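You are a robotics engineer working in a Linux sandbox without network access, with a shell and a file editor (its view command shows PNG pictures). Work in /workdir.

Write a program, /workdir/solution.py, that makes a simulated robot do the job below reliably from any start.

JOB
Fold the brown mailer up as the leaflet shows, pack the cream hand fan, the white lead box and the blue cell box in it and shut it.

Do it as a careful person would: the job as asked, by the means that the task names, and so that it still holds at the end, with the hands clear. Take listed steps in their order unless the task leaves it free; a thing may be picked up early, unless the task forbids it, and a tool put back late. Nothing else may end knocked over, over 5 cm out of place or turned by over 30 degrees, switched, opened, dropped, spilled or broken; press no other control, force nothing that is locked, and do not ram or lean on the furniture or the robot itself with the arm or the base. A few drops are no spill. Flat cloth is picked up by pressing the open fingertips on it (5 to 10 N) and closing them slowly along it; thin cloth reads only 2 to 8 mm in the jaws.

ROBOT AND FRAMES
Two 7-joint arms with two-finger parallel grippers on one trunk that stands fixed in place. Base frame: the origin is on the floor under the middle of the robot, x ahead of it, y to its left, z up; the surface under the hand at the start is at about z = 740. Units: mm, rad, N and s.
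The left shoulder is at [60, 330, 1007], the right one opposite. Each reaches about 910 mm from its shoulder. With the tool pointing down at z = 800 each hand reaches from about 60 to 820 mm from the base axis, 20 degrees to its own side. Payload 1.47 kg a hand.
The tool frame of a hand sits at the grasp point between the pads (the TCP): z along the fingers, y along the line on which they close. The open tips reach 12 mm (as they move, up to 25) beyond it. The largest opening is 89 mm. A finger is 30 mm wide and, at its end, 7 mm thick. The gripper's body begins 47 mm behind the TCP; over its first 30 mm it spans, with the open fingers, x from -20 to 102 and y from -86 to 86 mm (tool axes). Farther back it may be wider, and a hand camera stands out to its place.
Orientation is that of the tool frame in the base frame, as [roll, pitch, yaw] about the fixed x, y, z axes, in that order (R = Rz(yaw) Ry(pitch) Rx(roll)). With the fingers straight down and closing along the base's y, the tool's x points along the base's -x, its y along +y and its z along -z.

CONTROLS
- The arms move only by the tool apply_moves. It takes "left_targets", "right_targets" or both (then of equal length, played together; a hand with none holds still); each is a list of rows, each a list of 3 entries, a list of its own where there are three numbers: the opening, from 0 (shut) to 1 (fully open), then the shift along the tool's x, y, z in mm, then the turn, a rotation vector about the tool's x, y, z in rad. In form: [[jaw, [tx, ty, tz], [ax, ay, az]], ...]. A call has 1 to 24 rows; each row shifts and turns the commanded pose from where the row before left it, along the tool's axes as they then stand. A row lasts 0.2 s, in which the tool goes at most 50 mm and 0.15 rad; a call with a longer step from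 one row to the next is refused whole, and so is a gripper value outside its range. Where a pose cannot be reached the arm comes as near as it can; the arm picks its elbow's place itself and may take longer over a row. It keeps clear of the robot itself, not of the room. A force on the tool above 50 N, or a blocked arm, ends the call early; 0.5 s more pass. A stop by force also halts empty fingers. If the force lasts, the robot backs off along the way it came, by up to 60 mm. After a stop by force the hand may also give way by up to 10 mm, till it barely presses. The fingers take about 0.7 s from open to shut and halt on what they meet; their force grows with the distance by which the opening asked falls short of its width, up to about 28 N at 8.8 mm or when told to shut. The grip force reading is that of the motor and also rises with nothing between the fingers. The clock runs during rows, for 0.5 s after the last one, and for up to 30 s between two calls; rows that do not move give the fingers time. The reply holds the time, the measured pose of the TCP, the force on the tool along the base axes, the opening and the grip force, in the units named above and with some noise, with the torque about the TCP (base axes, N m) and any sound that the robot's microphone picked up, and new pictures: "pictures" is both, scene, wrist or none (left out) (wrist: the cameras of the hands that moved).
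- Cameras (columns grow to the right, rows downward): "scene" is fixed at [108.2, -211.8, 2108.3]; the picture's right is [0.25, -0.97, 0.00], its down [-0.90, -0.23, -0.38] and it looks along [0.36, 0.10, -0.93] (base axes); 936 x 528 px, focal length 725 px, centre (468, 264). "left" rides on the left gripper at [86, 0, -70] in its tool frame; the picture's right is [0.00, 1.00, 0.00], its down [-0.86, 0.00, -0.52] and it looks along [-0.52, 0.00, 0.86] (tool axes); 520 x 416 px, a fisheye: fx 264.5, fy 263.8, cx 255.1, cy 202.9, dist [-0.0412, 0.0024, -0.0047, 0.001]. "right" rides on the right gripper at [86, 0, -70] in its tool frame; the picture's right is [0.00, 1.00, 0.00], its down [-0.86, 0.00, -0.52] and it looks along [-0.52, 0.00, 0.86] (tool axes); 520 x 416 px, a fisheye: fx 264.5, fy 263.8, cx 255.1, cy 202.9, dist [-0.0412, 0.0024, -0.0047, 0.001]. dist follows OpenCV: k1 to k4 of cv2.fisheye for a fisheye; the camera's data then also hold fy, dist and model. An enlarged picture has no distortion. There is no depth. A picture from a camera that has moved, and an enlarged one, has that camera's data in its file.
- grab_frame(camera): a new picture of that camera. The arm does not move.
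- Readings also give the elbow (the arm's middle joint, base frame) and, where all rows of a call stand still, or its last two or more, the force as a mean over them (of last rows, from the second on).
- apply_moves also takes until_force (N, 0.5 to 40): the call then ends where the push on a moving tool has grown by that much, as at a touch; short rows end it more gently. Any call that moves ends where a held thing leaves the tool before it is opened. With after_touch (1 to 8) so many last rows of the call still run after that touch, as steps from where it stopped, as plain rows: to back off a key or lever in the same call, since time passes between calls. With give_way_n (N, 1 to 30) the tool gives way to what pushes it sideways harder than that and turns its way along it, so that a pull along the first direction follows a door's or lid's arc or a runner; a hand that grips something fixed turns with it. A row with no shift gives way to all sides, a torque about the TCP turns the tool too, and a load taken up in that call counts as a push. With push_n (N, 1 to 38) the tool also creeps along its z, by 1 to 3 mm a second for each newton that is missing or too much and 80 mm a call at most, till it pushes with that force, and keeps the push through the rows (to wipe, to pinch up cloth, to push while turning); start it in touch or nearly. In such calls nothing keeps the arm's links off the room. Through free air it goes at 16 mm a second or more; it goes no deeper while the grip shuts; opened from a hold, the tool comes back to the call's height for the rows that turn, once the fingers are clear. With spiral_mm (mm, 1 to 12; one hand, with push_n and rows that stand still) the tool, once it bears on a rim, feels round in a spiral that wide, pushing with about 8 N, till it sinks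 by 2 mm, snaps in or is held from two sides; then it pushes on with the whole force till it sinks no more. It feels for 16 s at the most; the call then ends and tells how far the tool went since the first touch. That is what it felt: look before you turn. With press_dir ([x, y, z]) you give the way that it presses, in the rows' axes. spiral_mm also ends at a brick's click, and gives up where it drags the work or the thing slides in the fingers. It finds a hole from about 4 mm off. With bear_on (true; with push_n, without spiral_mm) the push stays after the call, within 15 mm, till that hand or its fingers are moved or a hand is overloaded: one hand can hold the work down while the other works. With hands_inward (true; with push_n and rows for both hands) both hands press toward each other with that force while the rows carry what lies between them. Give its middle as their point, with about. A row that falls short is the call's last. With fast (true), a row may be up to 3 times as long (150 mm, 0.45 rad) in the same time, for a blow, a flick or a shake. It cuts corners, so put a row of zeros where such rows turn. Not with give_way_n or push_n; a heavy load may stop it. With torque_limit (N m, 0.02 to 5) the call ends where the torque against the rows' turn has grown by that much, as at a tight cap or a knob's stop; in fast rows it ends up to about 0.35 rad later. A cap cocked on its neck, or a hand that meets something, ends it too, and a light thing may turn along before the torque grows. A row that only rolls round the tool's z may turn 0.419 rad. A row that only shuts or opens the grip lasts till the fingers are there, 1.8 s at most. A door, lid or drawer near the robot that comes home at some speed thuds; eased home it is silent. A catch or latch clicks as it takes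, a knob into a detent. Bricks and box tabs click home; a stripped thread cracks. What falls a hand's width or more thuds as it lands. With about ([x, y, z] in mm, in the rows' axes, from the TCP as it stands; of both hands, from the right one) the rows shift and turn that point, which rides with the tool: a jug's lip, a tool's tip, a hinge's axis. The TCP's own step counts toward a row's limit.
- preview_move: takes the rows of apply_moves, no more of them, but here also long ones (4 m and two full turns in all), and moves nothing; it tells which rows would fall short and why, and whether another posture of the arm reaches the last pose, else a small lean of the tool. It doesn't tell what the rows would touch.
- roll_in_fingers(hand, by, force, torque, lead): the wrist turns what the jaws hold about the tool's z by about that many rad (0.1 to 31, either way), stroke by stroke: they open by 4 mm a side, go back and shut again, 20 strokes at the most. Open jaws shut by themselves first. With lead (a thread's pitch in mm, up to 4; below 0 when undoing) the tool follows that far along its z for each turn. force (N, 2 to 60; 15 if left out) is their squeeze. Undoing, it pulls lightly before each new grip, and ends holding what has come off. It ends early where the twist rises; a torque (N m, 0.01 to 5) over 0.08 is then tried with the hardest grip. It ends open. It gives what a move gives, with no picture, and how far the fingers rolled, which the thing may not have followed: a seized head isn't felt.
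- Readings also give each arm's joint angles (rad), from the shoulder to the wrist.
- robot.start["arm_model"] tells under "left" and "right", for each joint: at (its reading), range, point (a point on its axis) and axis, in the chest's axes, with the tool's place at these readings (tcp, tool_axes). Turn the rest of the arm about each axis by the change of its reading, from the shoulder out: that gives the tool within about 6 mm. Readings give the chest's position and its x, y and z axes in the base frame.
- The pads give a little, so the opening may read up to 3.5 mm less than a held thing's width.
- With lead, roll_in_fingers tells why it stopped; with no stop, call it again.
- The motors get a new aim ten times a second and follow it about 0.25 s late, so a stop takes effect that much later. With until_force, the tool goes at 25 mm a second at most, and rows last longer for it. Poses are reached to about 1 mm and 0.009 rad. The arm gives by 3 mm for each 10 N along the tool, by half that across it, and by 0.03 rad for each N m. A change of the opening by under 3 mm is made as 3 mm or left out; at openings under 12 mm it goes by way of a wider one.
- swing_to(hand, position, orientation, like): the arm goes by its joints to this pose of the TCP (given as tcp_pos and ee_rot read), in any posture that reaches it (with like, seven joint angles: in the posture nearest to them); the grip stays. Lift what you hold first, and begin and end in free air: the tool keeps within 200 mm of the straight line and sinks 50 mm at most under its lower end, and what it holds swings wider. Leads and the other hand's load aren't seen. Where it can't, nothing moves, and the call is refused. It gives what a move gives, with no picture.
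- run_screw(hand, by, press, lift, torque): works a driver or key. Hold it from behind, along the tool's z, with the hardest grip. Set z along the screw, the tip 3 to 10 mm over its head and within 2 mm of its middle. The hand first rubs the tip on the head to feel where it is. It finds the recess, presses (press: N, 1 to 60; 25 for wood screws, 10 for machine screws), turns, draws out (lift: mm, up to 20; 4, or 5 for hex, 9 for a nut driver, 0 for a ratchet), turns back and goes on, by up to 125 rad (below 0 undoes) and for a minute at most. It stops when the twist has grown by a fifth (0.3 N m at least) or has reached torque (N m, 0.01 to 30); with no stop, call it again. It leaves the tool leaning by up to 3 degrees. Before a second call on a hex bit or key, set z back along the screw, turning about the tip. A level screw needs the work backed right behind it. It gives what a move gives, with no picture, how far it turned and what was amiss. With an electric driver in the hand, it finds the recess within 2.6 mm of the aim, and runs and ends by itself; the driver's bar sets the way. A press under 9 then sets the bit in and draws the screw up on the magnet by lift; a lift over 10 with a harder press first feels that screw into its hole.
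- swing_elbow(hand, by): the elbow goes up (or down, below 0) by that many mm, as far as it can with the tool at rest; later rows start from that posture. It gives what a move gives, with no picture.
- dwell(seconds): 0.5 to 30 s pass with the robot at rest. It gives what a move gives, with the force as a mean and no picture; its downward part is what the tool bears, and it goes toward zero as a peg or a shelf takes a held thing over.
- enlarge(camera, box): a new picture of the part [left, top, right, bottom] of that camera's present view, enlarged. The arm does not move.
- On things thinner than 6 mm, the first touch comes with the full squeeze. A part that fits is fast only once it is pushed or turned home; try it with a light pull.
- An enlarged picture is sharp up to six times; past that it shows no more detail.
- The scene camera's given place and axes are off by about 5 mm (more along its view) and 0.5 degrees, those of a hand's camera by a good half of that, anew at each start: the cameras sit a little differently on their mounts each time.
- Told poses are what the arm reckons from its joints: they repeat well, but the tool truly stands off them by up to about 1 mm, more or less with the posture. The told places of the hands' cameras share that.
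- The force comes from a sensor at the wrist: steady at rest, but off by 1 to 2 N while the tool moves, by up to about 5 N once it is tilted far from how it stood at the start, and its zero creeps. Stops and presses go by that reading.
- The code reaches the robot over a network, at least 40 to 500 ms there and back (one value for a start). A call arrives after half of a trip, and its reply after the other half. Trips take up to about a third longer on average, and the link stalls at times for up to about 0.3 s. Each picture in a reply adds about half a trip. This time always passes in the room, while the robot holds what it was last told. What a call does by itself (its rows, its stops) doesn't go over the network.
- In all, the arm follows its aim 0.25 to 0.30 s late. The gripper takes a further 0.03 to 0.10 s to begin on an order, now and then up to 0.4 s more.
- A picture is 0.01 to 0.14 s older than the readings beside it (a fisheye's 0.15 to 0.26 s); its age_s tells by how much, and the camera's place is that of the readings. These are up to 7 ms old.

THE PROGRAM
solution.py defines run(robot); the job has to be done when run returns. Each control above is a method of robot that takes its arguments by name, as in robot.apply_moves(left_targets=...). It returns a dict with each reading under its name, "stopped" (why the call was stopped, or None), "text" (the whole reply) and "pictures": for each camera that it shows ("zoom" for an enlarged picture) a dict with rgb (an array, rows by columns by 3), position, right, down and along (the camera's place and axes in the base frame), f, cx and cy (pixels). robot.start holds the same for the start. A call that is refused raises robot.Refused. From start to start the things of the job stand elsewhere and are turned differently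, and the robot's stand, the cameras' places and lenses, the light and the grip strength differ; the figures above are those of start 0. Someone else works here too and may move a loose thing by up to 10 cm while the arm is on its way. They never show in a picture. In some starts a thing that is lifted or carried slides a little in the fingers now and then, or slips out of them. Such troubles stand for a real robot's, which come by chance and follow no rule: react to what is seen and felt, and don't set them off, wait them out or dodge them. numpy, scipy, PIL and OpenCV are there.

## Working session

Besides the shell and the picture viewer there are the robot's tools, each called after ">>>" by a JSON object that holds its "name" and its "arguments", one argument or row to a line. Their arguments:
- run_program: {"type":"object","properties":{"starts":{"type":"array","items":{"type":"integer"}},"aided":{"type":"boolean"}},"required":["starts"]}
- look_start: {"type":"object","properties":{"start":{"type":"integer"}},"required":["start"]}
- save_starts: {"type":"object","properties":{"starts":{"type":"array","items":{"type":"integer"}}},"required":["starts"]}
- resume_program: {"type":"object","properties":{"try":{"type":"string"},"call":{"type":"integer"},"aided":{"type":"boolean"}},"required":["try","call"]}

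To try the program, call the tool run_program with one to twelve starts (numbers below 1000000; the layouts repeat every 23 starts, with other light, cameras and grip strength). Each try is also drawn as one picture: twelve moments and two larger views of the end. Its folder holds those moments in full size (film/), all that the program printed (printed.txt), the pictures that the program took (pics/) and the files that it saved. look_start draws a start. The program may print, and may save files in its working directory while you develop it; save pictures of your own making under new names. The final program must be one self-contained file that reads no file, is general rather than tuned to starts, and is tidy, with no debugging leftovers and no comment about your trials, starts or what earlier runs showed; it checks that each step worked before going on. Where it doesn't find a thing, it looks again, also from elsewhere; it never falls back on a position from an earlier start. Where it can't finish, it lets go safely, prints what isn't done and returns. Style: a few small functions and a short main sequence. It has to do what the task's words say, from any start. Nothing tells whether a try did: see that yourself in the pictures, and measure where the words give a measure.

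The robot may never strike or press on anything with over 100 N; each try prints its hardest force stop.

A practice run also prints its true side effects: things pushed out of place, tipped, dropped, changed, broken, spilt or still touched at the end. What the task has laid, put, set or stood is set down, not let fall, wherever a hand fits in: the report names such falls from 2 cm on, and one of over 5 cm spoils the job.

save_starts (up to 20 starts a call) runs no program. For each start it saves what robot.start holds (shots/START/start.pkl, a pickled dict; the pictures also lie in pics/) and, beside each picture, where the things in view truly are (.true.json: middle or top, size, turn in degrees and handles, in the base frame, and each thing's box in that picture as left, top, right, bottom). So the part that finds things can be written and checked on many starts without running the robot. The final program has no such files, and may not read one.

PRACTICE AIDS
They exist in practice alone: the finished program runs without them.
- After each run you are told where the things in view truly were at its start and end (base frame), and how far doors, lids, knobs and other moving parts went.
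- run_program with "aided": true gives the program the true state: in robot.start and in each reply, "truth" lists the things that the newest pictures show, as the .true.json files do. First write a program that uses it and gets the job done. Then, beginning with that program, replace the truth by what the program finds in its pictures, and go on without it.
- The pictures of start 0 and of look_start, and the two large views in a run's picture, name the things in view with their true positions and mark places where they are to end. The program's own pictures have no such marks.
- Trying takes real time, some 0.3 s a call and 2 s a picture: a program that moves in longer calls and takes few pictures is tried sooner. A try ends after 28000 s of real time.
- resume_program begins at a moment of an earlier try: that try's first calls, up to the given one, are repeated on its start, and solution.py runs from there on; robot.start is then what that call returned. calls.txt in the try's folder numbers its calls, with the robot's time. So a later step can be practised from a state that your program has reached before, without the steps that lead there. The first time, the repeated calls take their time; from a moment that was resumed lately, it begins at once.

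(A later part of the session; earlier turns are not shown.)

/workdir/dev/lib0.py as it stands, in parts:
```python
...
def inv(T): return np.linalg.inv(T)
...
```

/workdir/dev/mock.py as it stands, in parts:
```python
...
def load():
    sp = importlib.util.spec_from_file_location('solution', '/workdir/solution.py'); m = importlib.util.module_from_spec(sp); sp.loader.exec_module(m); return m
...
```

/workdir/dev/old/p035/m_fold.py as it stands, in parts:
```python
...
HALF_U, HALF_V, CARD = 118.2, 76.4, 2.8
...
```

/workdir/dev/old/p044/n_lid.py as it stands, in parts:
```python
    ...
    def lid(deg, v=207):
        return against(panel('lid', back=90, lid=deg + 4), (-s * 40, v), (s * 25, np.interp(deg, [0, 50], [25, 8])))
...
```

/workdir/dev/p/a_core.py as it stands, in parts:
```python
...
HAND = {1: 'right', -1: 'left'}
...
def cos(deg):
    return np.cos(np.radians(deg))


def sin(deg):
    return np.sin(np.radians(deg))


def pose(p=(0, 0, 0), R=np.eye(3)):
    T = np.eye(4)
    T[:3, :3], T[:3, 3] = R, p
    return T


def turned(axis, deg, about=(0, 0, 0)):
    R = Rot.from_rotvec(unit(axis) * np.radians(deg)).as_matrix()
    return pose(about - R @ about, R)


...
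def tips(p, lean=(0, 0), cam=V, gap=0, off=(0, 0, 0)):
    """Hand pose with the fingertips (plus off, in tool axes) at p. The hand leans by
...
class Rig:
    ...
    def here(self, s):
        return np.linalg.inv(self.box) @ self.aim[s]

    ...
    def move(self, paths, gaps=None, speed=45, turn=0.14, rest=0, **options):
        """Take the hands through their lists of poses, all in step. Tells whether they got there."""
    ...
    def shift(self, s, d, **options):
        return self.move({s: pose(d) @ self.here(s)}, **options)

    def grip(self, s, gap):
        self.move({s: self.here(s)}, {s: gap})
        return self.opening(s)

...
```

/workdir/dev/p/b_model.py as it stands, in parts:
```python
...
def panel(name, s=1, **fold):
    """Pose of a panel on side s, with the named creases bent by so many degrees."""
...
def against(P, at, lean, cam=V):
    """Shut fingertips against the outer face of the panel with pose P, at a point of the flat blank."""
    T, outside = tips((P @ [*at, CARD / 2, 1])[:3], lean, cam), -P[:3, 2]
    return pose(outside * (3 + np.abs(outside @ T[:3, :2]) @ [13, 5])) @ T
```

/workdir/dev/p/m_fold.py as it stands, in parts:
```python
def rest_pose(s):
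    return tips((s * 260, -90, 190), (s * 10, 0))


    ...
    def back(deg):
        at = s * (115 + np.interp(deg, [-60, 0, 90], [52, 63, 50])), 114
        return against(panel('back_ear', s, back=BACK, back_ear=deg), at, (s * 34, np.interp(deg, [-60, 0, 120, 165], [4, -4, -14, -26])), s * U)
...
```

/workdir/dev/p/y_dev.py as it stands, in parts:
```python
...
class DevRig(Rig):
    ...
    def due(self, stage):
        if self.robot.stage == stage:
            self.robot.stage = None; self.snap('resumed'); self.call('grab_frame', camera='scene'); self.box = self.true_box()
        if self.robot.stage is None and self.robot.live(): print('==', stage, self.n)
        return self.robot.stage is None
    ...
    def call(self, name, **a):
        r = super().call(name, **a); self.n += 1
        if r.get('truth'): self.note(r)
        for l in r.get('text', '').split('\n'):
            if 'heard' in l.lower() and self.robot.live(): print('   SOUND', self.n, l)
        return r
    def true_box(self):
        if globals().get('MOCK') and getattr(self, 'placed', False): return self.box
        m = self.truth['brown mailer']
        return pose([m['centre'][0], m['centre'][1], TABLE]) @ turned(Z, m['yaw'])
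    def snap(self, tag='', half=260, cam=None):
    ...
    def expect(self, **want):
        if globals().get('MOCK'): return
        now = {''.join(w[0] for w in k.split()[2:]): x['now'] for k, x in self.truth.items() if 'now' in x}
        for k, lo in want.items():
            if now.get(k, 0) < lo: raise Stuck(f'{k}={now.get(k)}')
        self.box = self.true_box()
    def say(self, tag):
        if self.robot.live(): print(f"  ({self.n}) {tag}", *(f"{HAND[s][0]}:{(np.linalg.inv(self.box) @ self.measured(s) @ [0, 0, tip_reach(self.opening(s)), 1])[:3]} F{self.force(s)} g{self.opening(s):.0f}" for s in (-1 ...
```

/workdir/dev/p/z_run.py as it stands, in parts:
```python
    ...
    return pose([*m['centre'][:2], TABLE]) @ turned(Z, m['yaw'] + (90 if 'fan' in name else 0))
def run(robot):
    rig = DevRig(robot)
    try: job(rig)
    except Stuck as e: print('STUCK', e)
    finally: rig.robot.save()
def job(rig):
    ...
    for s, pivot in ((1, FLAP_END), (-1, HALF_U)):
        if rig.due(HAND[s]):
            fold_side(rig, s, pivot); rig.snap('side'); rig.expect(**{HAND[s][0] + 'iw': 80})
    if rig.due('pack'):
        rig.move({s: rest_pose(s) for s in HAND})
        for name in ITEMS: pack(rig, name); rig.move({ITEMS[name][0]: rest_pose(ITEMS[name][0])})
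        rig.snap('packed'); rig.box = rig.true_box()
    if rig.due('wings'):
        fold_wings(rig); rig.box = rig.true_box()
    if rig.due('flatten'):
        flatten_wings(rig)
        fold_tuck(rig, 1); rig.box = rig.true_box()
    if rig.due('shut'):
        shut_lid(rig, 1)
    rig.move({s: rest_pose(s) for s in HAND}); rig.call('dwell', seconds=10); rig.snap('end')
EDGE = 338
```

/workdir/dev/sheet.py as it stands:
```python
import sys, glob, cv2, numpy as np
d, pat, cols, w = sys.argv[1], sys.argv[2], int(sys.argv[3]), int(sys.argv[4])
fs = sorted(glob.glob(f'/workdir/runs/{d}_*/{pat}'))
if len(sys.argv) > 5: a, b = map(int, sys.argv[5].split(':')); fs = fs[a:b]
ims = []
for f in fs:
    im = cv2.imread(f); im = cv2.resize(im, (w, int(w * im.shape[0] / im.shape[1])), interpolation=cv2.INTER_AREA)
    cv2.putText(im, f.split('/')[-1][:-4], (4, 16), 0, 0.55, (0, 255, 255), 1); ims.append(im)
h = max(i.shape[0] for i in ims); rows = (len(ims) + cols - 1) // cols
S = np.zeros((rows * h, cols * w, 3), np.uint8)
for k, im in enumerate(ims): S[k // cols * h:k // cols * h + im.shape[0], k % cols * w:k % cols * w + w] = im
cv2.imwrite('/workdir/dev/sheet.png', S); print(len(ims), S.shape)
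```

View /workdir/runs/045_start5/film.png

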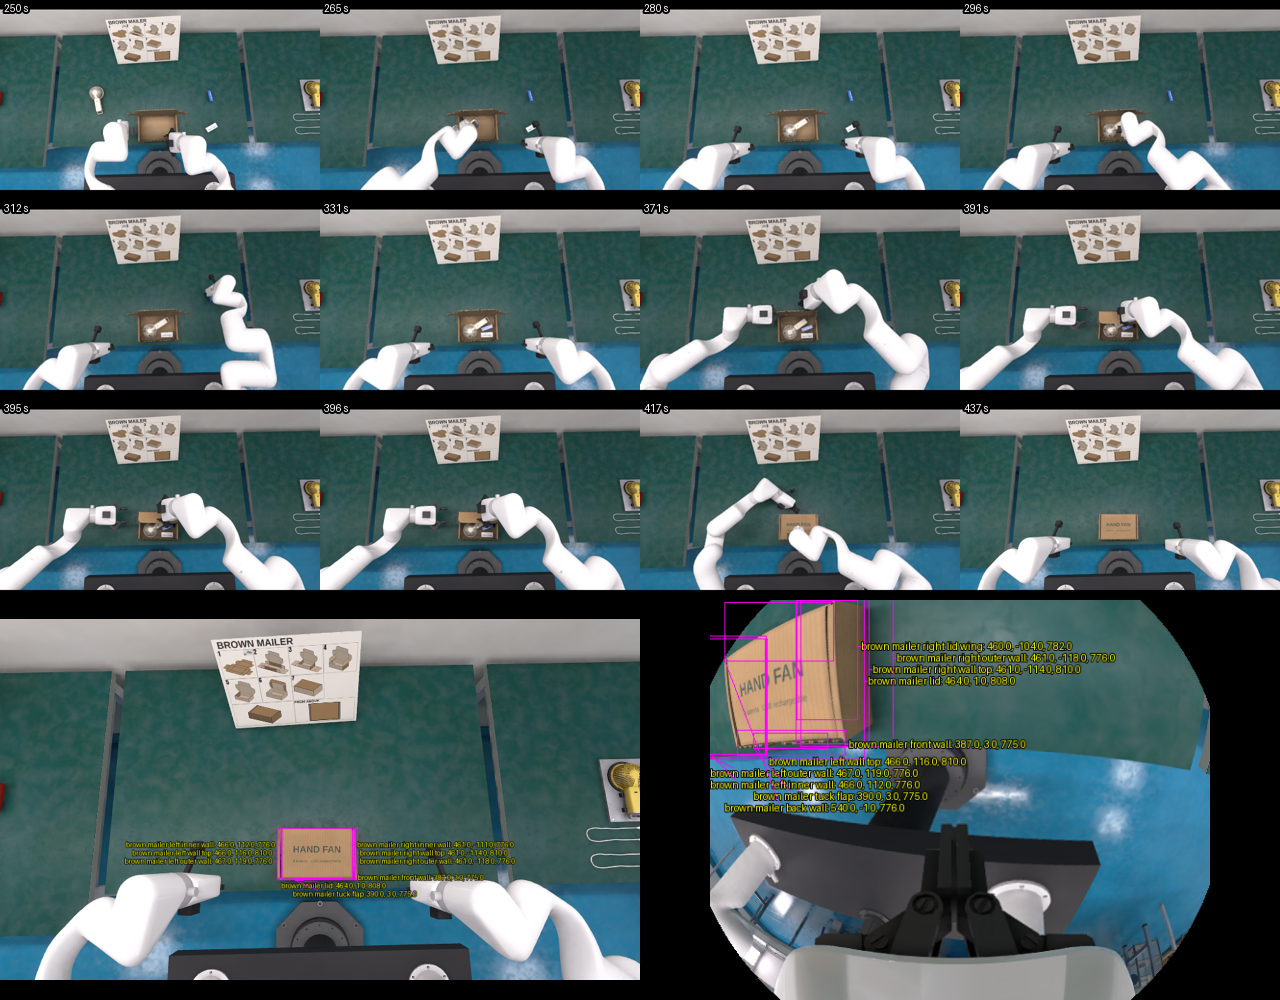

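```bash
cd /workdir && python3 - <<'E'
f='dev/p/n_lid.py'
t='''
def pinched_wing(s, deg, back_off=0):
    upright = tips((s * 143, HALF_V, 180), (s * 24, 0), -s * U)
    return panel('wing', s, back=90, wing=deg) @ np.linalg.inv(panel('back', back=90)) @ upright @ pose(-back_off * Z)


def leave_wing(rig, s):
    rig.grip(s, 24)
    rig.move({s: [pinched_wing(s, 60, 55), pose((s * 70, -20, 0)) @ pinched_wing(s, 60, 55)]})


def fold_wings(rig):
    """Both hands pinch a wing from above; each in turn bends its own in while the other steadies the lid."""
    rig.move({s: pose((s * 40, -90, 20)) @ pinched_wing(s, 0, 55) for s in HAND}, {s: 70 for s in HAND})
    rig.move({s: [pinched_wing(s, 0, 55), pinched_wing(s, 0)] for s in HAND}, speed=25); rig.snap('astride')
    rig.move({s: pinched_wing(s, 0) for s in HAND}, {s: 0 for s in HAND}); rig.say('pinched')
    for s in HAND:
        rig.move({s: [pinched_wing(s, deg) for deg in (*range(20, 121, 20), 100, 80, 60)]}, speed=15); rig.say('wing')


def fold_tuck(rig, s):
    """Sweep the tuck flap forward while the other hand holds the lid by its wing."""
    def sweep(deg):
        return against(panel('tuck', back=90, tuck=deg), (s * 30, 337), (s * 25, np.interp(deg, [0, 60], [10, 0])), s * U)
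    rig.move({s: [pose((s * 170, -40, 20)) @ sweep(0), pose((s * 160, 30, 10)) @ sweep(0), pose(30 * V) @ sweep(0)]}, {s: 0}, rest=1); rig.snap('behind')
    rig.move({s: [sweep(deg) for deg in range(0, 121, 15)]}, speed=12, rest=3); rig.say('swept'); rig.snap('swept')
    rig.move({s: [sweep(100), sweep(75), sweep(50), pose((s * 60, 0, 40)) @ sweep(50)]}, speed=25)


def flatten_wings(rig):
    """From both sides at once, slide the open jaws over the lid's edges and squeeze the wings flat against it."""
    def over(s, u):
        return tips((s * u, HALF_V, 160), (s * 65, 0), s * U, 64)
    wide = {s: 64 for s in HAND}
    rig.move({s: [pose((s * 30, 0, 50)) @ over(s, 175), over(s, 165)] for s in HAND}, wide, rest=1)
    rig.move({s: over(s, 78) for s in HAND}, speed=10)
    rig.move({s: over(s, 78) for s in HAND}, {s: 0 for s in HAND}); rig.say('squeezed'); rig.snap('squeezed')
    rig.call('dwell', seconds=2)
    rig.move({s: over(s, 78) for s in HAND}, wide)
    rig.move({s: over(s, 175) for s in HAND}, speed=20)


def shut_lid(rig, s):
    """The open jaws of hand s straddle the lid's front edge, bend the tuck flap under and lead it in behind
    the front wall; the other hand keeps the mailer from sliding back."""
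    def astride(lid, flap, reach=47, lean=0):
        p = panel('tuck', back=90, lid=lid, tuck=flap) @ [0, 294 + reach, 0, 1]
        return tips(p[:3], (0, lean), s * U, 56, (0, s * 28, 0))
    def bent(lid, lean, flap=113):
        return astride(lid, flap, 56 * cos(lid + lean) / sin(flap), lean)
    def on_lid(lid):
        p = panel('lid', back=90, lid=lid) @ [0, 250, 0, 1]
        return tips(p[:3], (0, 0), s * U, 60, (0, -s * 30, 0))
    stop = against(panel('back', back=90), (0, HALF_V + 30), (-s * 55, 45))
    way_in = [pose((-s * 190, 40, 110)) @ stop, pose((-s * 40, 35, 10)) @ stop]
    rig.move({-s: way_in, s: pose(25 * Z) @ astride(0, 45)}, {-s: 0, s: 56}, rest=1)
    rig.move({-s: [pose(15 * V) @ stop, pose(2 * V) @ stop]}, speed=15); rig.say('stop'); rig.snap('stop')
    rig.move({s: [astride(0, 45), astride(2, 60), astride(9, 74), astride(20, 90), bent(35, 0), bent(45, -4), bent(55, -9), bent(60, -11)]}, speed=12); rig.say('60'); rig.snap('60', half=170)
    rig.move({s: [bent(66, -14), bent(74, -18)]}, speed=5); rig.say('73'); rig.snap('73', half=170)
    rig.move({s: [on_lid(75)]}, {s: 60}, speed=8); rig.say('75'); rig.snap('75', half=170)
    rig.move({s: [on_lid(81), on_lid(88)]}, speed=8); rig.say('88'); rig.snap('88', half=170)
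    top = tips((0, -55, 68.5), cam=s * U)
    rig.shift(s, 30 * Z)
    rig.move({s: pose(20 * Z) @ top}, {s: 0})
    rig.move({s: top}, speed=4, until_force=8); rig.say('pressed'); rig.snap('pressed')
    rig.move({s: pose(70 * Z) @ top, -s: way_in[::-1]}); rig.snap('shut')
'''
open(f,'w').write(t)
f='dev/p/m_fold.py'; t=open(f).read()
t=t.replace('''    return tips((s * 260, -90, 190), (s * 10, 0))
''','''    return tips((s * 230, -80, 300), (s * 18, -22))
''')
open(f,'w').write(t)
f='dev/p/z_run.py'; t=open(f).read()
t=t.replace('''        fold_wings(rig); rig.box = rig.true_box()
    if rig.due('flatten'):
        flatten_wings(rig)
        fold_tuck(rig, 1); rig.box = rig.true_box()
''','''        look(rig)
        fold_wings(rig); leave_wing(rig, 1); fold_tuck(rig, 1); leave_wing(rig, -1); look(rig)
    if rig.due('flatten'):
        flatten_wings(rig); look(rig)
''').replace("rig.move({s: rest_pose(s) for s in HAND}); rig.call('dwell', seconds=10); rig.snap('end')","look(rig)")
t=t.replace("def run(robot):","""def look(rig):
    rig.move({s: pose((s * 30, -20, max(0, 260 - rig.here(s)[2, 3]))) @ rig.here(s) for s in HAND})
    rig.move({s: rest_pose(s) for s in HAND}, {s: 88.8 for s in HAND}, rest=2, pictures='both'); rig.snap('look'); rig.box = rig.true_box()
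def run(robot):""")
open(f,'w').write(t)
E
dev/rp 044 215 wings; python3 dev/mock.py 5; python3 - <<'E'
import json,glob,pickle,numpy as np
for n in range(23):
    s=pickle.load(open(f'/workdir/shots/{n}/start.pkl','rb')); c=s['pictures']['scene']
    tr={}
    for f in glob.glob(f'/workdir/shots/{n}/pics/*.true.json'):
        for v in json.load(open(f)).values():
            if isinstance(v,list): tr.update({x['name']:x for x in v})
    m=tr['brown mailer']; B=np.array(m['centre'][:2]); a=np.radians(m['yaw']); R=np.array([[np.cos(a),-np.sin(a)],[np.sin(a),np.cos(a)]])
    o=' '.join(f"{k.split()[1]}:{np.round((np.array(tr[k]['centre'][:2])-B)@R).astype(int)}{tr[k]['yaw']-m['yaw']:.0f}" if k in tr else '-' for k in ('cream hand fan','white lead box','blue cell box'))
    print(n,np.round(c['position']).astype(int),round(c['f']),m['centre'],m['yaw'],m.get('size'),o,np.round(s['left_tcp_pos']).astype(int),np.round(s['right_tcp_pos']).astype(int))
E
```

```text
REPLAY = ('044_start5', 215, "wings")
5 [514.0, 52.0] -69.0 375s 255 calls {}
0 [ 108 -212 2108] 725 [495.0, -150.0, 741.0] -64.0 [236.0, 153.0, 3.0] hand:[-395  217]-62 lead:[ 297 -160]-115 cell:[343 -40]-109 [462  20 976] [ 440 -467 1011]
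1 [ 114  -44 2190] 725 [350.0, 66.0, 741.0] -97.0 [236.0, 153.0, 3.0] hand:[-362   20]39 lead:[313 302]-22 cell:[358  50]-50 [ 430  171 1063] [ 443 -134 1035]
2 [ 262 -306 2160] 725 [479.0, -7.0, 741.0] -65.0 [236.0, 153.0, 3.0] hand:[-271  259]-29 lead:[ 172 -206]-1 cell:[ 367 -176]-20 [ 429  172 1045] [ 424 -188 1013]
3 [ 414  -26 1805] 399 [428.0, -12.0, 741.0] -78.0 [236.0, 153.0, 3.0] hand:[-312  233]-27 lead:[235 193]123 cell:[315   9]-75 [440 143 987] [ 417 -200 1035]
4 [ 278  216 2165] 585 [452.0, 93.0, 741.0] -78.0 [236.0, 153.0, 3.0] hand:[-310   56]17 lead:[303 143]-42 cell:[350 -41]-84 [ 425  182 1022] [ 442 -139  989]
5 [ 450   -8 1797] 472 [514.0, 52.0, 741.0] -69.0 [236.0, 153.0, 3.0] hand:[-256  240]-9 lead:[ 260 -167]186 cell:[423  -8]-100 [ 415  205 1050] [ 412 -210 1044]
6 [ 540  -96 1780] 513 [530.0, -21.0, 741.0] -84.0 [236.0, 153.0, 3.0] hand:[-302  170]-18 lead:[362  95]195 cell:[215 140]-38 [449 112 978] [ 420 -196 1075]
7 [ 459 -127 1774] 446 [495.0, 70.0, 741.0] -87.0 [236.0, 153.0, 3.0] hand:[-343   62]-28 lead:[314 -79]233 cell:[294  28]83 [ 469  284 1025] [ 446 -123 1039]
8 [ 426 -427 1921] 558 [519.0, -93.0, 741.0] -119.0 [236.0, 153.0, 3.0] hand:[-324 -172]49 lead:[296 159]-17 cell:[258 276]-54 [ 391   26 1082] [ 271 -670  972]
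9 [ 441  -13 1756] 487 [416.0, 52.0, 741.0] -85.0 [236.0, 153.0, 3.0] hand:[-325  215]4 lead:[260 129]-48 cell:[243 246]15 [ 413  210 1078] [ 443 -134 1023]
10 [ 246  -79 1888] 408 [378.0, 1.0, 741.0] -82.0 [236.0, 153.0, 3.0] hand:[-377   39]-41 lead:[265 135]-6 cell:[ 328 -136]202 [445 125 990] [ 538 -220  995]
11 [ 377 -198 1760] 584 [477.0, -23.0, 741.0] -93.0 [236.0, 153.0, 3.0] hand:[-375  129]-21 lead:[356  39]264 cell:[258 188]111 [ 453   96 1012] [ 389 -252 1062]
12 [ 427 -145 1819] 403 [484.0, 29.0, 741.0] -114.0 [236.0, 153.0, 3.0] hand:[-300  -83]17 lead:[399  54]165 cell:[361 190]291 [440 142 999] [ 462 -281 1028]
13 [ 510 -112 1793] 495 [508.0, -63.0, 741.0] -86.0 [236.0, 153.0, 3.0] hand:[-360  125]17 lead:[336 112]22 cell:[248 193]25 [ 487  110 1003] [ 439 -316 1024]
14 [ 420 -160 1803] 463 [525.0, 75.0, 741.0] -99.0 [236.0, 153.0, 3.0] hand:[-314   24]-11 lead:[458  28]158 cell:[360  -9]42 [577 220 974] [ 430 -172 1025]
15 [ 325   22 1794] 571 [504.0, 82.0, 741.0] -60.0 [236.0, 153.0, 3.0] hand:[-228  271]-20 lead:[ 438 -115]141 cell:[326 -42]174 [ 435  244 1008] [ 445 -128 1034]
16 [ 389 -242 1808] 445 [440.0, 95.0, 741.0] -102.0 [236.0, 153.0, 3.0] hand:[-286   64]-5 lead:[281 145]-35 cell:[399  62]45 [ 409  217 1027] [ 428 -175 1036]
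17 [ 418 -139 1790] 505 [493.0, 33.0, 741.0] -98.0 [236.0, 153.0, 3.0] hand:[-426   54]-31 lead:[334  23]231 cell:[238 167]251 [ 424  185 1074] [ 412 -211 1051]
18 [ 200  594 1796] 560 [424.0, 477.0, 741.0] -25.0 [236.0, 153.0, 3.0] hand:[-212  192]-50 lead:[ 259 -196]77 cell:[320 -12]85 [339 453 989] [ 458   65 1031]
19 [ 293  -92 1793] 564 [505.0, -117.0, 741.0] -77.0 [236.0, 153.0, 3.0] hand:[-396  141]20 lead:[ 321 -114]221 cell:[239 209]12 [494  77 990] [ 425 -365 1056]
20 [ 350  -47 1836] 535 [421.0, -23.0, 741.0] -101.0 [236.0, 153.0, 3.0] hand:[-408   20]-25 lead:[369  11]91 cell:[233 245]69 [ 381   90 1065] [ 414 -206 1081]
21 [ 423  -79 1805] 473 [450.0, 19.0, 741.0] -84.0 [236.0, 153.0, 3.0] hand:[-278  162]-19 lead:[459  32]107 cell:[322  72]218 [ 374  116 1075] [ 531 -327  978]
22 [ 403  -66 1793] 557 [473.0, 145.0, 741.0] -72.0 [236.0, 153.0, 3.0] hand:[-294   75]7 lead:[ 321 -154]-35 cell:[367  51]31 [ 379  266 1082] [ 377 -107 1069]
```

>>> {"name": "resume_program", "arguments": {
  "try": "044_start5",
  "call": 215,
  "aided": true
}}

```text
start 5: the program ran to its end; ended at 431 s after 56 calls; force stops 0; side effects: none; picture: runs/046_start5/film.png
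truly, at the start (base frame, mm): brown mailer middle [514.0, 52.0, 741.0], turned -69.0 degrees; cream hand fan middle [646.0, 377.0, 761.0], turned -78.0 degrees; brown mailer inside top [518.0, 54.0, 743.0], turned -69.0 degrees; white lead box middle [451.0, -251.0, 750.0], turned 117.0 degrees; blue cell box middle [658.0, -346.0, 751.0], turned -169.0 degrees; brown mailer left wall top middle [445.0, 229.0, 741.0], turned to 0.0 degrees (shut 90.0, open 0.0); brown mailer left outer wall middle [458.0, 194.0, 741.0], turned to 0.0 degrees (shut 90.0, open 0.0); brown mailer left inner wall middle [432.0, 263.0, 741.0], turned to 0.0 degrees (shut 90.0, open 0.0); brown mailer left front ear middle [358.0, 152.0, 741.0], turned to -0.0 degrees (shut 90.0, open 0.0); brown mailer right front ear middle [467.0, -127.0, 741.0], turned to -0.0 degrees (shut 90.0, open 0.0); brown mailer left back ear middle [561.0, 232.0, 741.0], turned to 0.0 degrees (shut 90.0, open 0.0); brown mailer right wall top middle [583.0, -125.0, 741.0], turned to 0.0 degrees (shut 90.0, open 0.0); brown mailer right inner wall middle [596.0, -159.0, 741.0], turned to 0.0 degrees (shut 90.0, open 0.0); brown mailer right outer wall middle [569.0, -90.0, 741.0], turned to 0.0 degrees (shut 90.0, open 0.0); brown mailer front wall middle [411.0, 12.0, 741.0], turned to 0.0 degrees (shut 90.0, open 0.0); brown mailer back wall middle [617.0, 92.0, 741.0], turned to -0.0 degrees (shut 90.0, open 0.0)
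truly, at the end (base frame, mm): brown mailer middle [228.0, 0.0, 47.0], turned -95.0 degrees; cream hand fan middle [240.0, 7.0, 70.0], turned 21.0 degrees; white lead box middle [168.0, -53.0, 59.0], turned 89.0 degrees; blue cell box middle [198.0, -69.0, 60.0], turned 86.0 degrees
truly, parts that move: brown mailer left wall top turns from 90 (shut) to 0 (open) degrees: 0 at the start, 0 to 86.8 on the way, 86 at the end; brown mailer left outer wall turns from 90 (shut) to 0 (open) degrees: 0 at the start, 0 to 89.6 on the way, 89.6 at the end; brown mailer left inner wall turns from 90 (shut) to 0 (open) degrees: 0 at the start, 0 to 93.4 on the way, 93.4 at the end; brown mailer left front ear turns from 90 (shut) to 0 (open) degrees: -0 at the start, -0 to 89.6 on the way, 89.6 at the end; brown mailer right front ear turns from 90 (shut) to 0 (open) degrees: -0 at the start, -0 to 89.6 on the way, 89.6 at the end; brown mailer left back ear turns from 90 (shut) to 0 (open) degrees: 0 at the start, 0 to 89.6 on the way, 89.6 at the end; brown mailer right wall top turns from 90 (shut) to 0 (open) degrees: 0 at the start, 0 to 86.8 on the way, 86 at the end; brown mailer right inner wall turns from 90 (shut) to 0 (open) degrees: 0 at the start, 0 to 93.4 on the way, 93.4 at the end
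8.9] F[ 1.6 -0.6  0.9] g3
[233] behind t=365 d=(-1,-2,0) -0deg t0 bw=90 fw=89 liw=93 llw=60 low=90 lwt=87 riw=93 rlw=57 rwt=87
  (234) swept l:[-125.    44.9  179.3] F[ 0.1 -0.8  0.5] g3 r:[ 33.2  38.5 231.6] F[ 4.1  0.2 45.2] g0
[235] swept t=369 d=(-37,-35,1) -22deg t0 bw=90 fw=89 liw=93 llw=82 low=90 lwt=87 riw=93 rlw=57 rwt=87 tf=-2
[241] look t=379 d=(-38,-36,0) -22deg t0 fw=89 liw=93 llw=58 low=90 lwt=87 riw=93 rlw=57 row=90 rwt=87 tf=1
== flatten 241
  (244) squeezed l:[-73.2  75.5 157.9] F[ 0.4 -0.9  0.6] g8 r:[ 75.   74.2 157.4] F[-0.2  0.8  3. ] g8
[245] squeezed t=388 d=(-0,0,0) -0deg t0 bw=90 liw=93 llw=172 low=90 lwt=87 l=-1 riw=93 rlw=172 row=90 rwt=87 tf=1
[251] look t=400 d=(-0,1,0) -0deg t0 fw=90 liw=93 llw=98 low=90 lwt=87 l=-1 riw=93 rlw=98 row=90 rwt=87 tf=1
== shut 251
SHORT 404.6 ['left hand out of reach, approached as far as the arm can: row 11 (row 11: the arm is stretched; short by 9.0 mm and 0.035 rad)']
  (253) stop l:[ 0.9 92.3 31.3] F[ 0.4 -0.5  0.5] g0 r:[ 20.8  57.4 279.3] F[ 0.3 -0.1  3. ] g56
[254] stop t=409 d=(-0,1,0) -0deg t0 bw=90 liw=93 llw=98 low=90 lwt=87 l=-1 riw=93 rlw=98 row=90 rwt=87
  (255) 60 l:[ 0.4 92.2 30.8] F[ 0.5 -0.1  0.4] g0 r:[ -1.5 -34.8 112. ] F[-0.1 -1.7  4. ] g56
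[256] 60 t=414 d=(-4,2,0) 1deg t0 bw=91 fw=90 liw=93 llw=98 low=90 lwt=86 l=67 riw=93 rlw=98 rwt=86 tf=-93
  (257) 73 l:[ 0.3 92.2 31. ] F[ 0.5 -0.   0.2] g0 r:[ -1.3 -40.5  87.6] F[ 0.6 -1.   6.5] g56
[258] 73 t=416 d=(-4,2,0) 1deg t0 bw=91 fw=90 liw=93 llw=98 lwt=86 l=78 riw=93 rlw=98 row=90 rwt=86 tf=-98
  (259) 75 l:[ 0.4 92.2 31.1] F[0.6 0.  0.3] g0 r:[ -0.5 -57.9  98.4] F[ 0.  -2.3  3.2] g60
[260] 75 t=418 d=(-3,2,0) 1deg t0 bw=91 fw=90 liw=93 llw=98 low=90 lwt=86 l=74 riw=93 rlw=98 rwt=86 tf=-95
  (261) 88 l:[ 0.4 92.2 31.2] F[ 0.  -0.1  0.3] g0 r:[ -0.9 -54.   87.4] F[ 7.8  3.4 25.2] g61
[262] 88 t=419 d=(-3,2,1) 1deg t0 bw=91 fw=90 liw=93 llw=98 low=90 lwt=86 l=79 riw=93 rlw=98 rwt=86 tf=-96
  (265) pressed l:[-0.  94.2 31.7] F[0.7 2.7 0.4] g0 r:[ -2.6 -59.4  94.5] F[ 0.2 -5.8  6.4] g18
[266] pressed t=423 d=(-4,3,0) -0deg t0 bw=90 fw=90 liw=93 llw=98 low=90 lwt=86 l=79 riw=93 rlw=97 rwt=86 tf=-79
SHORT 424.4 ['left hand out of reach, approached as far as the arm can: row 3 (row 3: joint 1 at its end (1 is at the shoulder); short by 24.0 mm and 0.0 rad)']
[268] shut t=424 d=(2,7,0) -0deg t0 bw=91 fw=90 liw=93 llw=98 low=90 lwt=86 l=63 riw=93 rlw=97 rwt=86 tf=-64
   SOUND 270 heard: thud
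[271] look t=430 d=(108,-165,-694) 16deg t0
```

```bash
cd /workdir && dev/pr 046 | head -14; python3 dev/sheet.py 046 'pics/*.png' 5 380; ls runs/046*/pics | grep png | tr '\n' ' '
```

```text
[217] resumed t=331 d=(457,5,0) -89deg t0 rlw=8
== wings 218
[221] look t=334 d=(0,0,0) -0deg t0 fw=89 rlw=8
[224] astride t=341 d=(0,0,0) -0deg t0 bw=89 rlw=8
 (225) pinched l:[-142 76 179] F[0 -0 0] g3 r:[142 74 178] F[0 0 0] g3
 (227) wing l:[-142 76 179] F[0 -0 0] g3 r:[125 43 178] F[0 0 0] g3
 (229) wing l:[-125 45 179] F[-0 -0 0] g3 r:[125 43 178] F[1 -0 0] g3
[233] behind t=365 d=(-1,-2,0) -0deg t0 bw=90 fw=89 llw=60 rlw=57
 (234) swept l:[-125 44 179] F[0 -0 0] g3 r:[33 38 231] F[4 0 45] g0
[235] swept t=369 d=(-37,-35,1) -22deg t0 bw=90 fw=89 llw=82 rlw=57
[241] look t=379 d=(-38,-36,0) -22deg t0 fw=89 llw=58 rlw=57
== flatten 241
 (244) squeezed l:[-73 75 157] F[0 -0 0] g8 r:[75 74 157] F[-0 0 3 ] g8
[245] squeezed t=388 d=(-0,0,0) -0deg t0 bw=90 llw=172 rlw=172
31 (2128, 1900, 3)
257_zoom.png 258_scene.png 259_zoom.png 260_scene.png 262_left.png 262_right.png 262_scene.png 263_zoom.png 266_zoom.png 276_zoom.png 278_zoom.png 284_left.png 284_right.png 284_scene.png 285_zoom.png 289_zoom.png 294_left.png 294_right.png 294_scene.png 295_zoom.png 298_zoom.png 300_zoom.png 302_zoom.png 304_zoom.png 306_zoom.png 311_zoom.png 313_zoom.png 315_left.png 315_right.png 315_scene.png 316_zoom.png 
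```

View /workdir/dev/sheet.png

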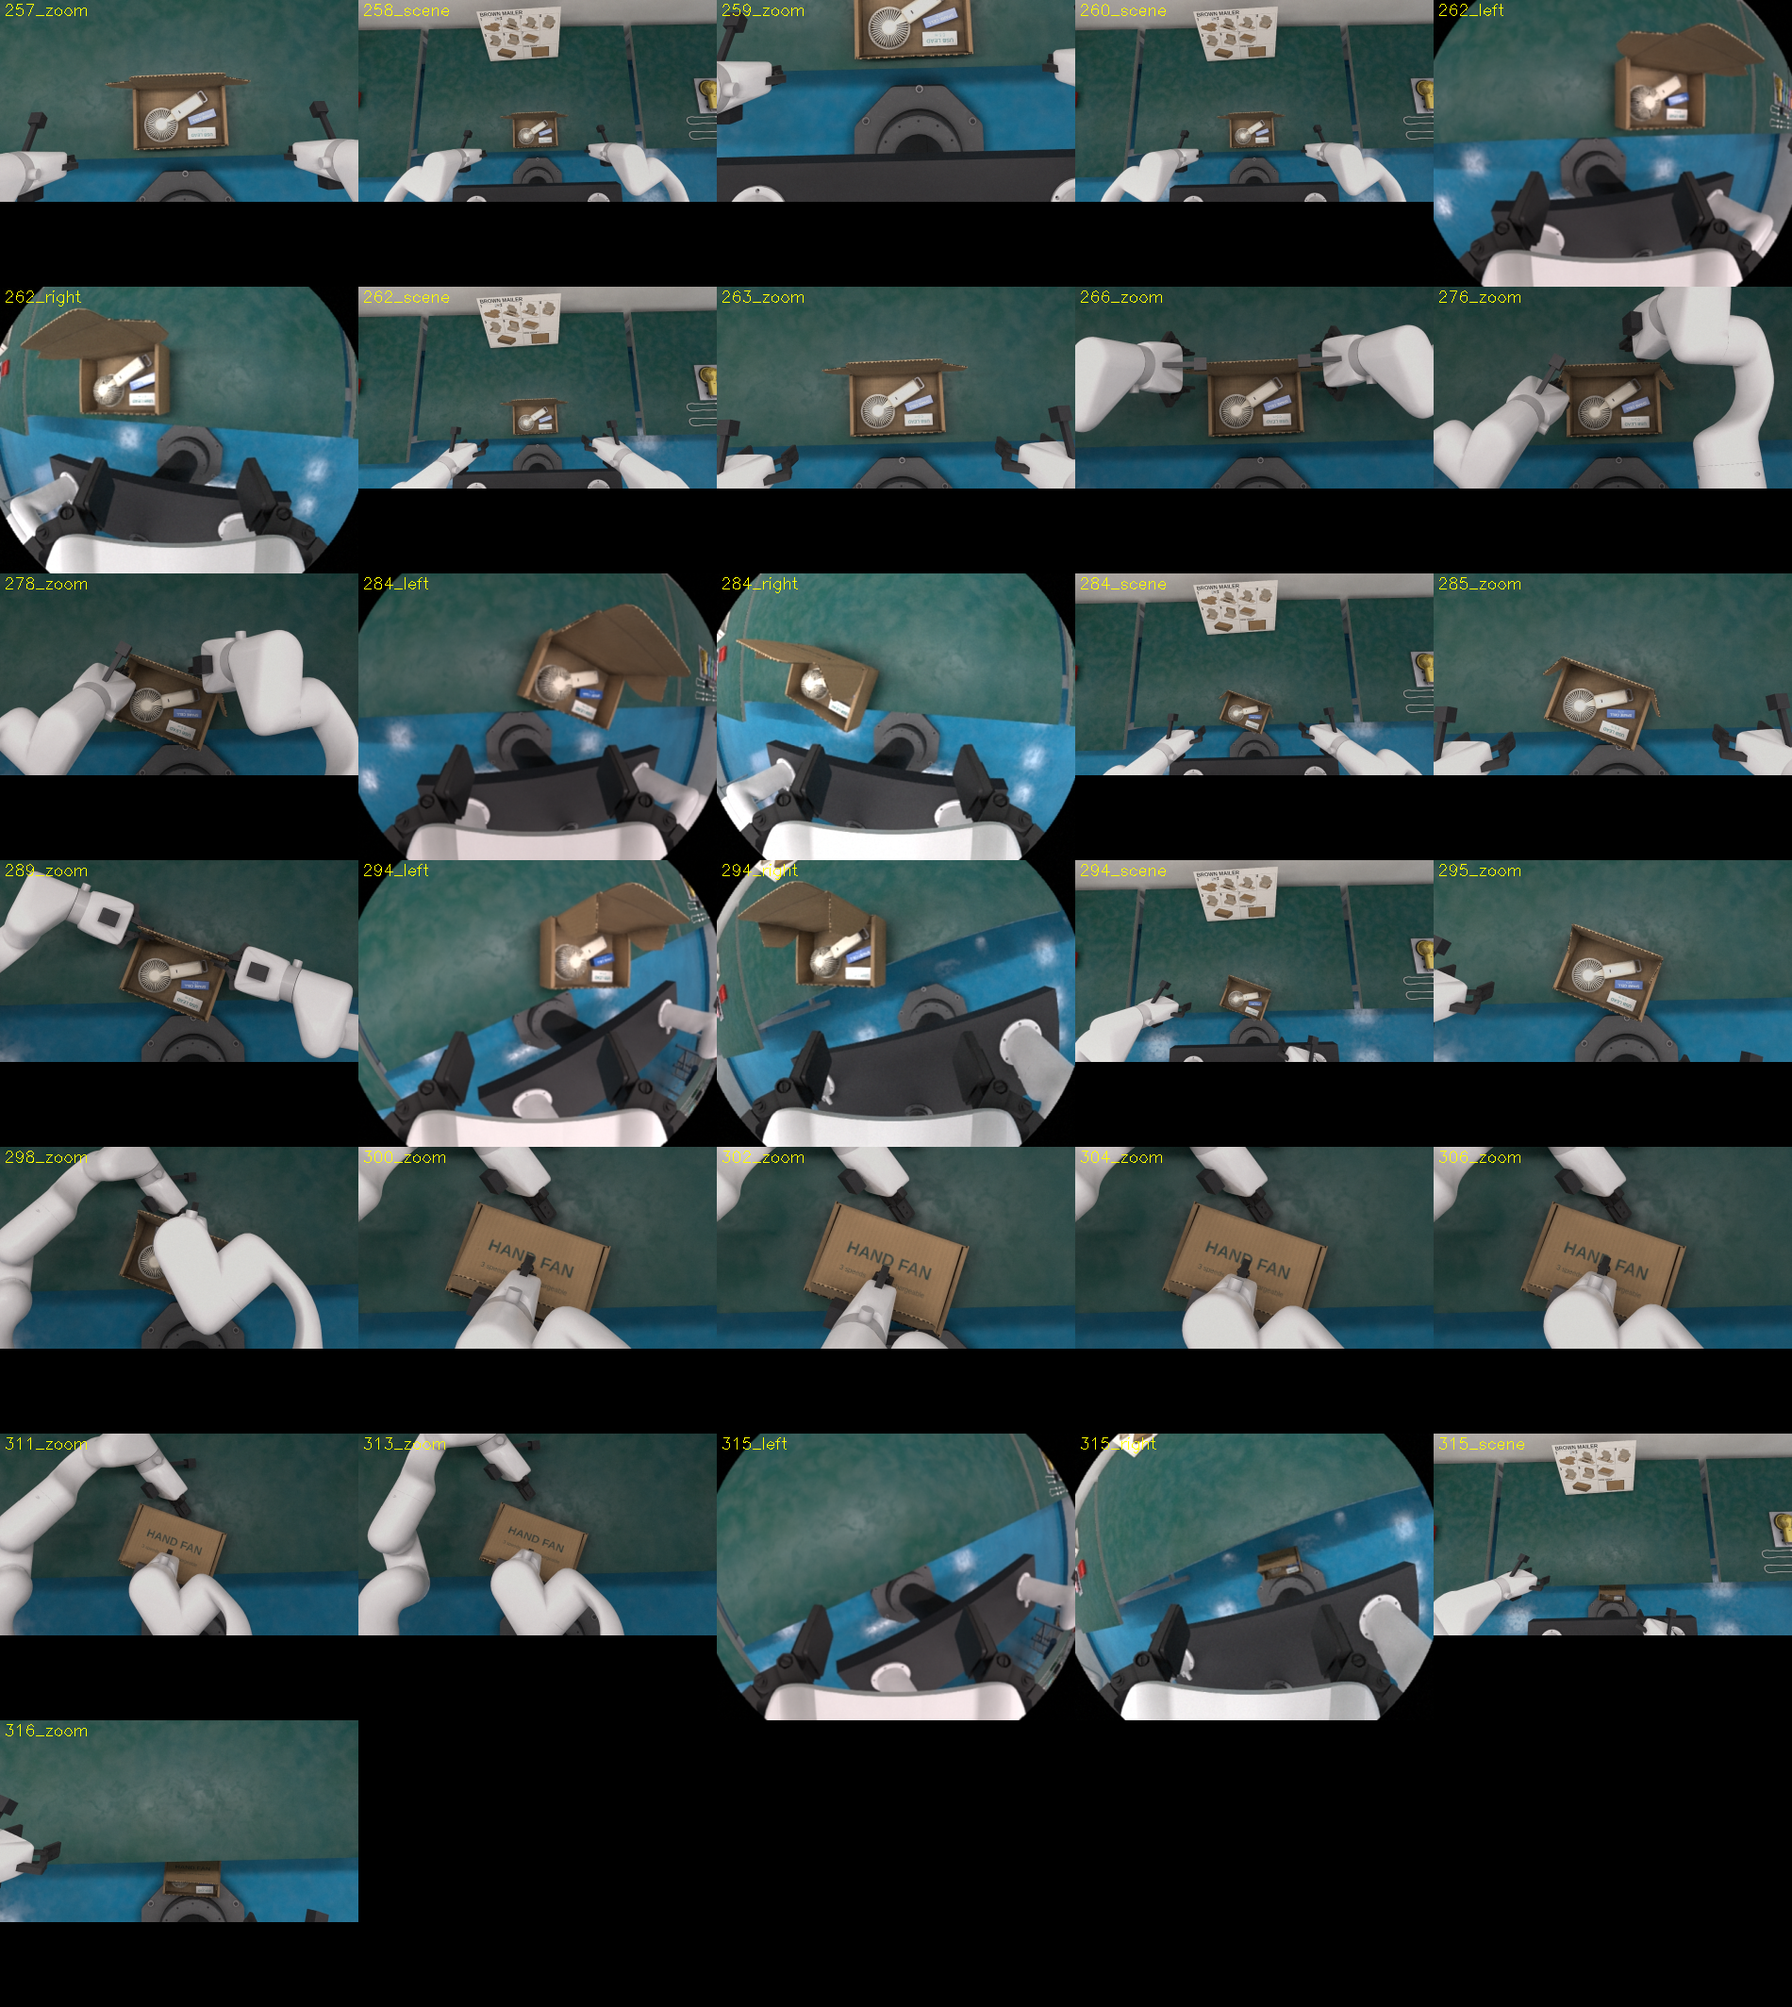

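```bash
cd /workdir && python3 - <<'E'
f='dev/p/n_lid.py'; t=open(f).read()
i=t.index('def shut_lid')
t='''
def fold_wings(rig):
    """Both hands pinch a wing from above; each in turn bends its own in while the other steadies the lid."""
    def grasp(s, deg, back_off=0):
        upright = tips((s * 143, HALF_V, 180), (s * 24, 0), -s * U)
        return panel('wing', s, back=90, wing=deg) @ np.linalg.inv(panel('back', back=90)) @ upright @ pose(-back_off * Z)
    rig.move({s: pose((s * 40, -90, 20)) @ grasp(s, 0, 55) for s in HAND}, {s: 70 for s in HAND})
    rig.move({s: [grasp(s, 0, 55), grasp(s, 0)] for s in HAND}, speed=25); rig.snap('astride')
    rig.move({s: grasp(s, 0) for s in HAND}, {s: 0 for s in HAND}); rig.say('pinched')
    for s in HAND:
        rig.move({s: [grasp(s, deg) for deg in (*range(20, 121, 20), 100, 80, 60)]}, speed=15); rig.say('wing')
    rig.move({s: grasp(s, 60) for s in HAND}, {s: 24 for s in HAND})
    rig.move({s: [grasp(s, 60, 55), pose((s * 70, -20, 0)) @ grasp(s, 60, 55)] for s in HAND})


def over_wing(s, u):
    return tips((s * u, HALF_V, 160), (s * 65, 0), s * U, 64)


def flatten_wings(rig):
    """From both sides at once, slide the open jaws over the lid's edges and squeeze the wings flat against it."""
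    rig.move({s: [pose((s * 30, 0, 50)) @ over_wing(s, 175), over_wing(s, 165)] for s in HAND}, {s: 64 for s in HAND}, rest=1)
    rig.move({s: over_wing(s, 78) for s in HAND}, speed=10)
    rig.move({s: over_wing(s, 78) for s in HAND}, {s: 0 for s in HAND}, rest=4); rig.say('squeezed')


def fold_tuck(rig, s):
    """Sweep the tuck flap forward while the other hand still holds the lid."""
    def sweep(deg):
        return against(panel('tuck', back=90, tuck=deg), (s * 20, 337), (s * 25, np.interp(deg, [0, 60], [10, 0])), s * U)
    def leave(h):
        rig.grip(h, 64)
        rig.move({h: over_wing(h, 170)}, speed=20)
    leave(s)
    rig.move({s: [pose((s * 160, 30, 10)) @ sweep(0), pose(30 * V) @ sweep(0)]}, {s: 0}, rest=1)
    rig.move({s: [sweep(deg) for deg in (*range(0, 121, 15), 120, 100, 75, 50)] + [pose((s * 60, 0, 40)) @ sweep(50)]}, speed=12); rig.say('swept')
    leave(-s)


'''+t[i:]
open(f,'w').write(t)
f='dev/p/z_run.py'; t=open(f).read()
t=t.replace("fold_wings(rig); leave_wing(rig, 1); fold_tuck(rig, 1); leave_wing(rig, -1); look(rig)","fold_wings(rig); look(rig); rig.expect(llw=45, rlw=45)").replace("flatten_wings(rig); look(rig)","flatten_wings(rig); fold_tuck(rig, 1); look(rig); rig.expect(llw=88, rlw=88, tf=45)")
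open(f,'w').write(t)
f='dev/p/m_fold.py'; t=open(f).read()
t=t.replace("tips((s * 230, -80, 300), (s * 18, -22))","tips((s * 240, -40, 300), (s * 18, -28))")
open(f,'w').write(t)
E
dev/rp 044 215 wings
cat > dev/col.py <<'E'
import sys,json,glob,pickle,numpy as np,cv2
exec(open('/workdir/dev/p/a_core.py').read()); exec(open('/workdir/dev/p/b_model.py').read())
def proj(c,X):
    d=(np.asarray(X,float)-c['position'])@np.column_stack([c['right'],c['down'],c['along']])
    if 'dist' in c and c.get('model')=='fisheye':
        r=np.hypot(d[:,0],d[:,1])+1e-9; t=np.arctan2(r,d[:,2]); k=c['dist']; s=t*(1+k[0]*t**2+k[1]*t**4+k[2]*t**6+k[3]*t**8)/r
    else: s=1/d[:,2]
    return np.c_[c['cx']+c['f']*s*d[:,0],c['cy']+c.get('fy',c['f'])*s*d[:,1]]
def truth(n):
    tr={}
    for f in glob.glob(f'/workdir/shots/{n}/pics/*.true.json'):
        for v in json.load(open(f)).values():
            if isinstance(v,list): tr.update({x['name']:x for x in v})
    return tr
def load(n): return pickle.load(open(f'/workdir/shots/{n}/start.pkl','rb'))
if __name__=='__main__':
  np.set_printoptions(precision=2,suppress=True,linewidth=200)
  s=load(0); print({k:(v if k!='rgb' else v.shape) for k,v in s['pictures']['left'].items()}); print({k:(v if k!='rgb' else v.shape) for k,v in s['pictures']['scene'].items()})
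  for n in range(23):
    s=load(n); tr=truth(n); m=tr['brown mailer']; B=pose([*m['centre'][:2],740])@turned(Z,m['yaw']); out=''
    for k in ('scene','left'):
        c=s['pictures'][k]; im=c['rgb'].astype(float)
        def samp(P):
            p=proj(c,(np.c_[P,np.ones(len(P))]@B.T)[:,:3]).round().astype(int); ok=(p[:,0]>=0)&(p[:,0]<im.shape[1])&(p[:,1]>=0)&(p[:,1]<im.shape[0])
            return np.median(im[p[ok,1],p[ok,0]],0) if ok.sum()>5 else np.ones(3)
        g=np.array([(u,v,2) for u in range(-90,91,10) for v in range(-60,330,10)])
        t=np.array([(u*s_,v,0) for s_ in(-1,1) for u in range(190,260,10) for v in range(160,420,10)])
        for a in (samp(g),samp(t)): out+=f' | {a.astype(int)} {a[0]/a[1]:.2f} {a[2]/a[1]:.2f}'
    print(n,out)
E
python3 dev/col.py
```

```text
REPLAY = ('044_start5', 215, "wings")
{'position': array([ 376. ,   20.8, 1046.4]), 'right': array([ 0.,  1., -0.]), 'down': array([ 0.86, -0.  ,  0.52]), 'along': array([ 0.52, -0.  , -0.86]), 'f': 264.5, 'cx': 255.1, 'cy': 202.9, 'fy': 263.8, 'dist': array([-0.04,  0.  , -0.  ,  0.  ]), 'model': 'fisheye', 'age_s': 0.188, 'rgb': (416, 520, 3)}
{'position': array([ 108.2, -211.8, 2108.3]), 'right': array([ 0.25, -0.97,  0.  ]), 'down': array([-0.9 , -0.23, -0.38]), 'along': array([ 0.36,  0.1 , -0.93]), 'f': 725.3, 'cx': 468.0, 'cy': 264.0, 'age_s': 0.015, 'rgb': (528, 936, 3)}
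0  | [171 140 102] 1.22 0.73 | [54 82 69] 0.65 0.84 | [213 178 140] 1.20 0.79 | [50 92 84] 0.54 0.91
1  | [153 123  88] 1.24 0.72 | [205 195 180] 1.05 0.93 | [196 156 112] 1.26 0.72 | [51 91 78] 0.56 0.86
2  | [184 149 110] 1.23 0.74 | [50 84 73] 0.60 0.87 | [197 157 116] 1.25 0.74 | [48 85 73] 0.56 0.86
3  | [154 130 101] 1.18 0.78 | [43 73 68] 0.59 0.93 | [211 169 131] 1.25 0.78 | [49 91 83] 0.54 0.91
4  | [177 138 102] 1.28 0.74 | [46 76 66] 0.61 0.87 | [155 125  97] 1.24 0.78 | [32 62 56] 0.52 0.90
5  | [149 121  94] 1.23 0.78 | [39 67 62] 0.59 0.93 | [225 180 141] 1.25 0.78 | [55 95 89] 0.58 0.93
6  | [205 164 117] 1.25 0.71 | [56 91 77] 0.62 0.85 | [214 174 125] 1.23 0.72 | [50 94 78] 0.54 0.83
7  | [178 148 116] 1.20 0.78 | [48 82 78] 0.59 0.95 | [203 163 124] 1.25 0.76 | [54 90 82] 0.60 0.91
8  | [172 144 108] 1.19 0.75 | [49 81 73] 0.61 0.91 | [221 186 138] 1.19 0.74 | [53 99 89] 0.54 0.90
9  | [144 120  94] 1.20 0.78 | [39 66 63] 0.59 0.95 | [218 178 139] 1.22 0.78 | [52 96 90] 0.54 0.94
10  | [170 133  91] 1.28 0.68 | [51 76 64] 0.67 0.84 | [180 143 100] 1.26 0.70 | [44 79 65] 0.56 0.82
11  | [200 165 122] 1.21 0.74 | [55 94 84] 0.59 0.89 | [219 181 130] 1.21 0.72 | [ 57 101  88] 0.57 0.87
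12  | [183 154 121] 1.19 0.79 | [51 88 83] 0.59 0.94 | [144 128 105] 1.12 0.82 | [37 71 70] 0.52 0.99
13  | [171 143 106] 1.20 0.74 | [47 81 73] 0.58 0.90 | [205 172 127] 1.19 0.74 | [50 95 84] 0.53 0.88
14  | [219 174 127] 1.26 0.73 | [ 61 100  88] 0.61 0.88 | [180 143 102] 1.26 0.71 | [48 81 70] 0.59 0.86
15  | [165 133  93] 1.24 0.70 | [52 75 61] 0.69 0.82 | [210 167 118] 1.26 0.71 | [53 88 72] 0.60 0.82
16  | [171 143 108] 1.20 0.76 | [47 81 74] 0.58 0.91 | [210 178 132] 1.18 0.74 | [52 97 86] 0.54 0.89
17  | [192 159 119] 1.21 0.75 | [50 88 79] 0.57 0.90 | [198 170 130] 1.16 0.76 | [51 94 86] 0.54 0.91
18  | [163 133  95] 1.23 0.71 | [45 75 63] 0.60 0.84 | [193 159 115] 1.21 0.72 | [49 89 76] 0.55 0.85
19  | [168 141 108] 1.19 0.77 | [41 76 70] 0.54 0.92 | [232 196 154] 1.18 0.79 | [ 55 105  99] 0.52 0.94
20  | [179 142  99] 1.26 0.70 | [48 78 66] 0.62 0.85 | [216 171 119] 1.26 0.70 | [52 92 78] 0.57 0.85
21  | [197 158 113] 1.25 0.72 | [52 87 75] 0.60 0.86 | [227 179 131] 1.27 0.73 | [53 95 83] 0.56 0.87
22  | [159 129  96] 1.23 0.74 | [41 71 64] 0.58 0.90 | [221 175 129] 1.26 0.74 | [52 94 83] 0.55 0.88
```

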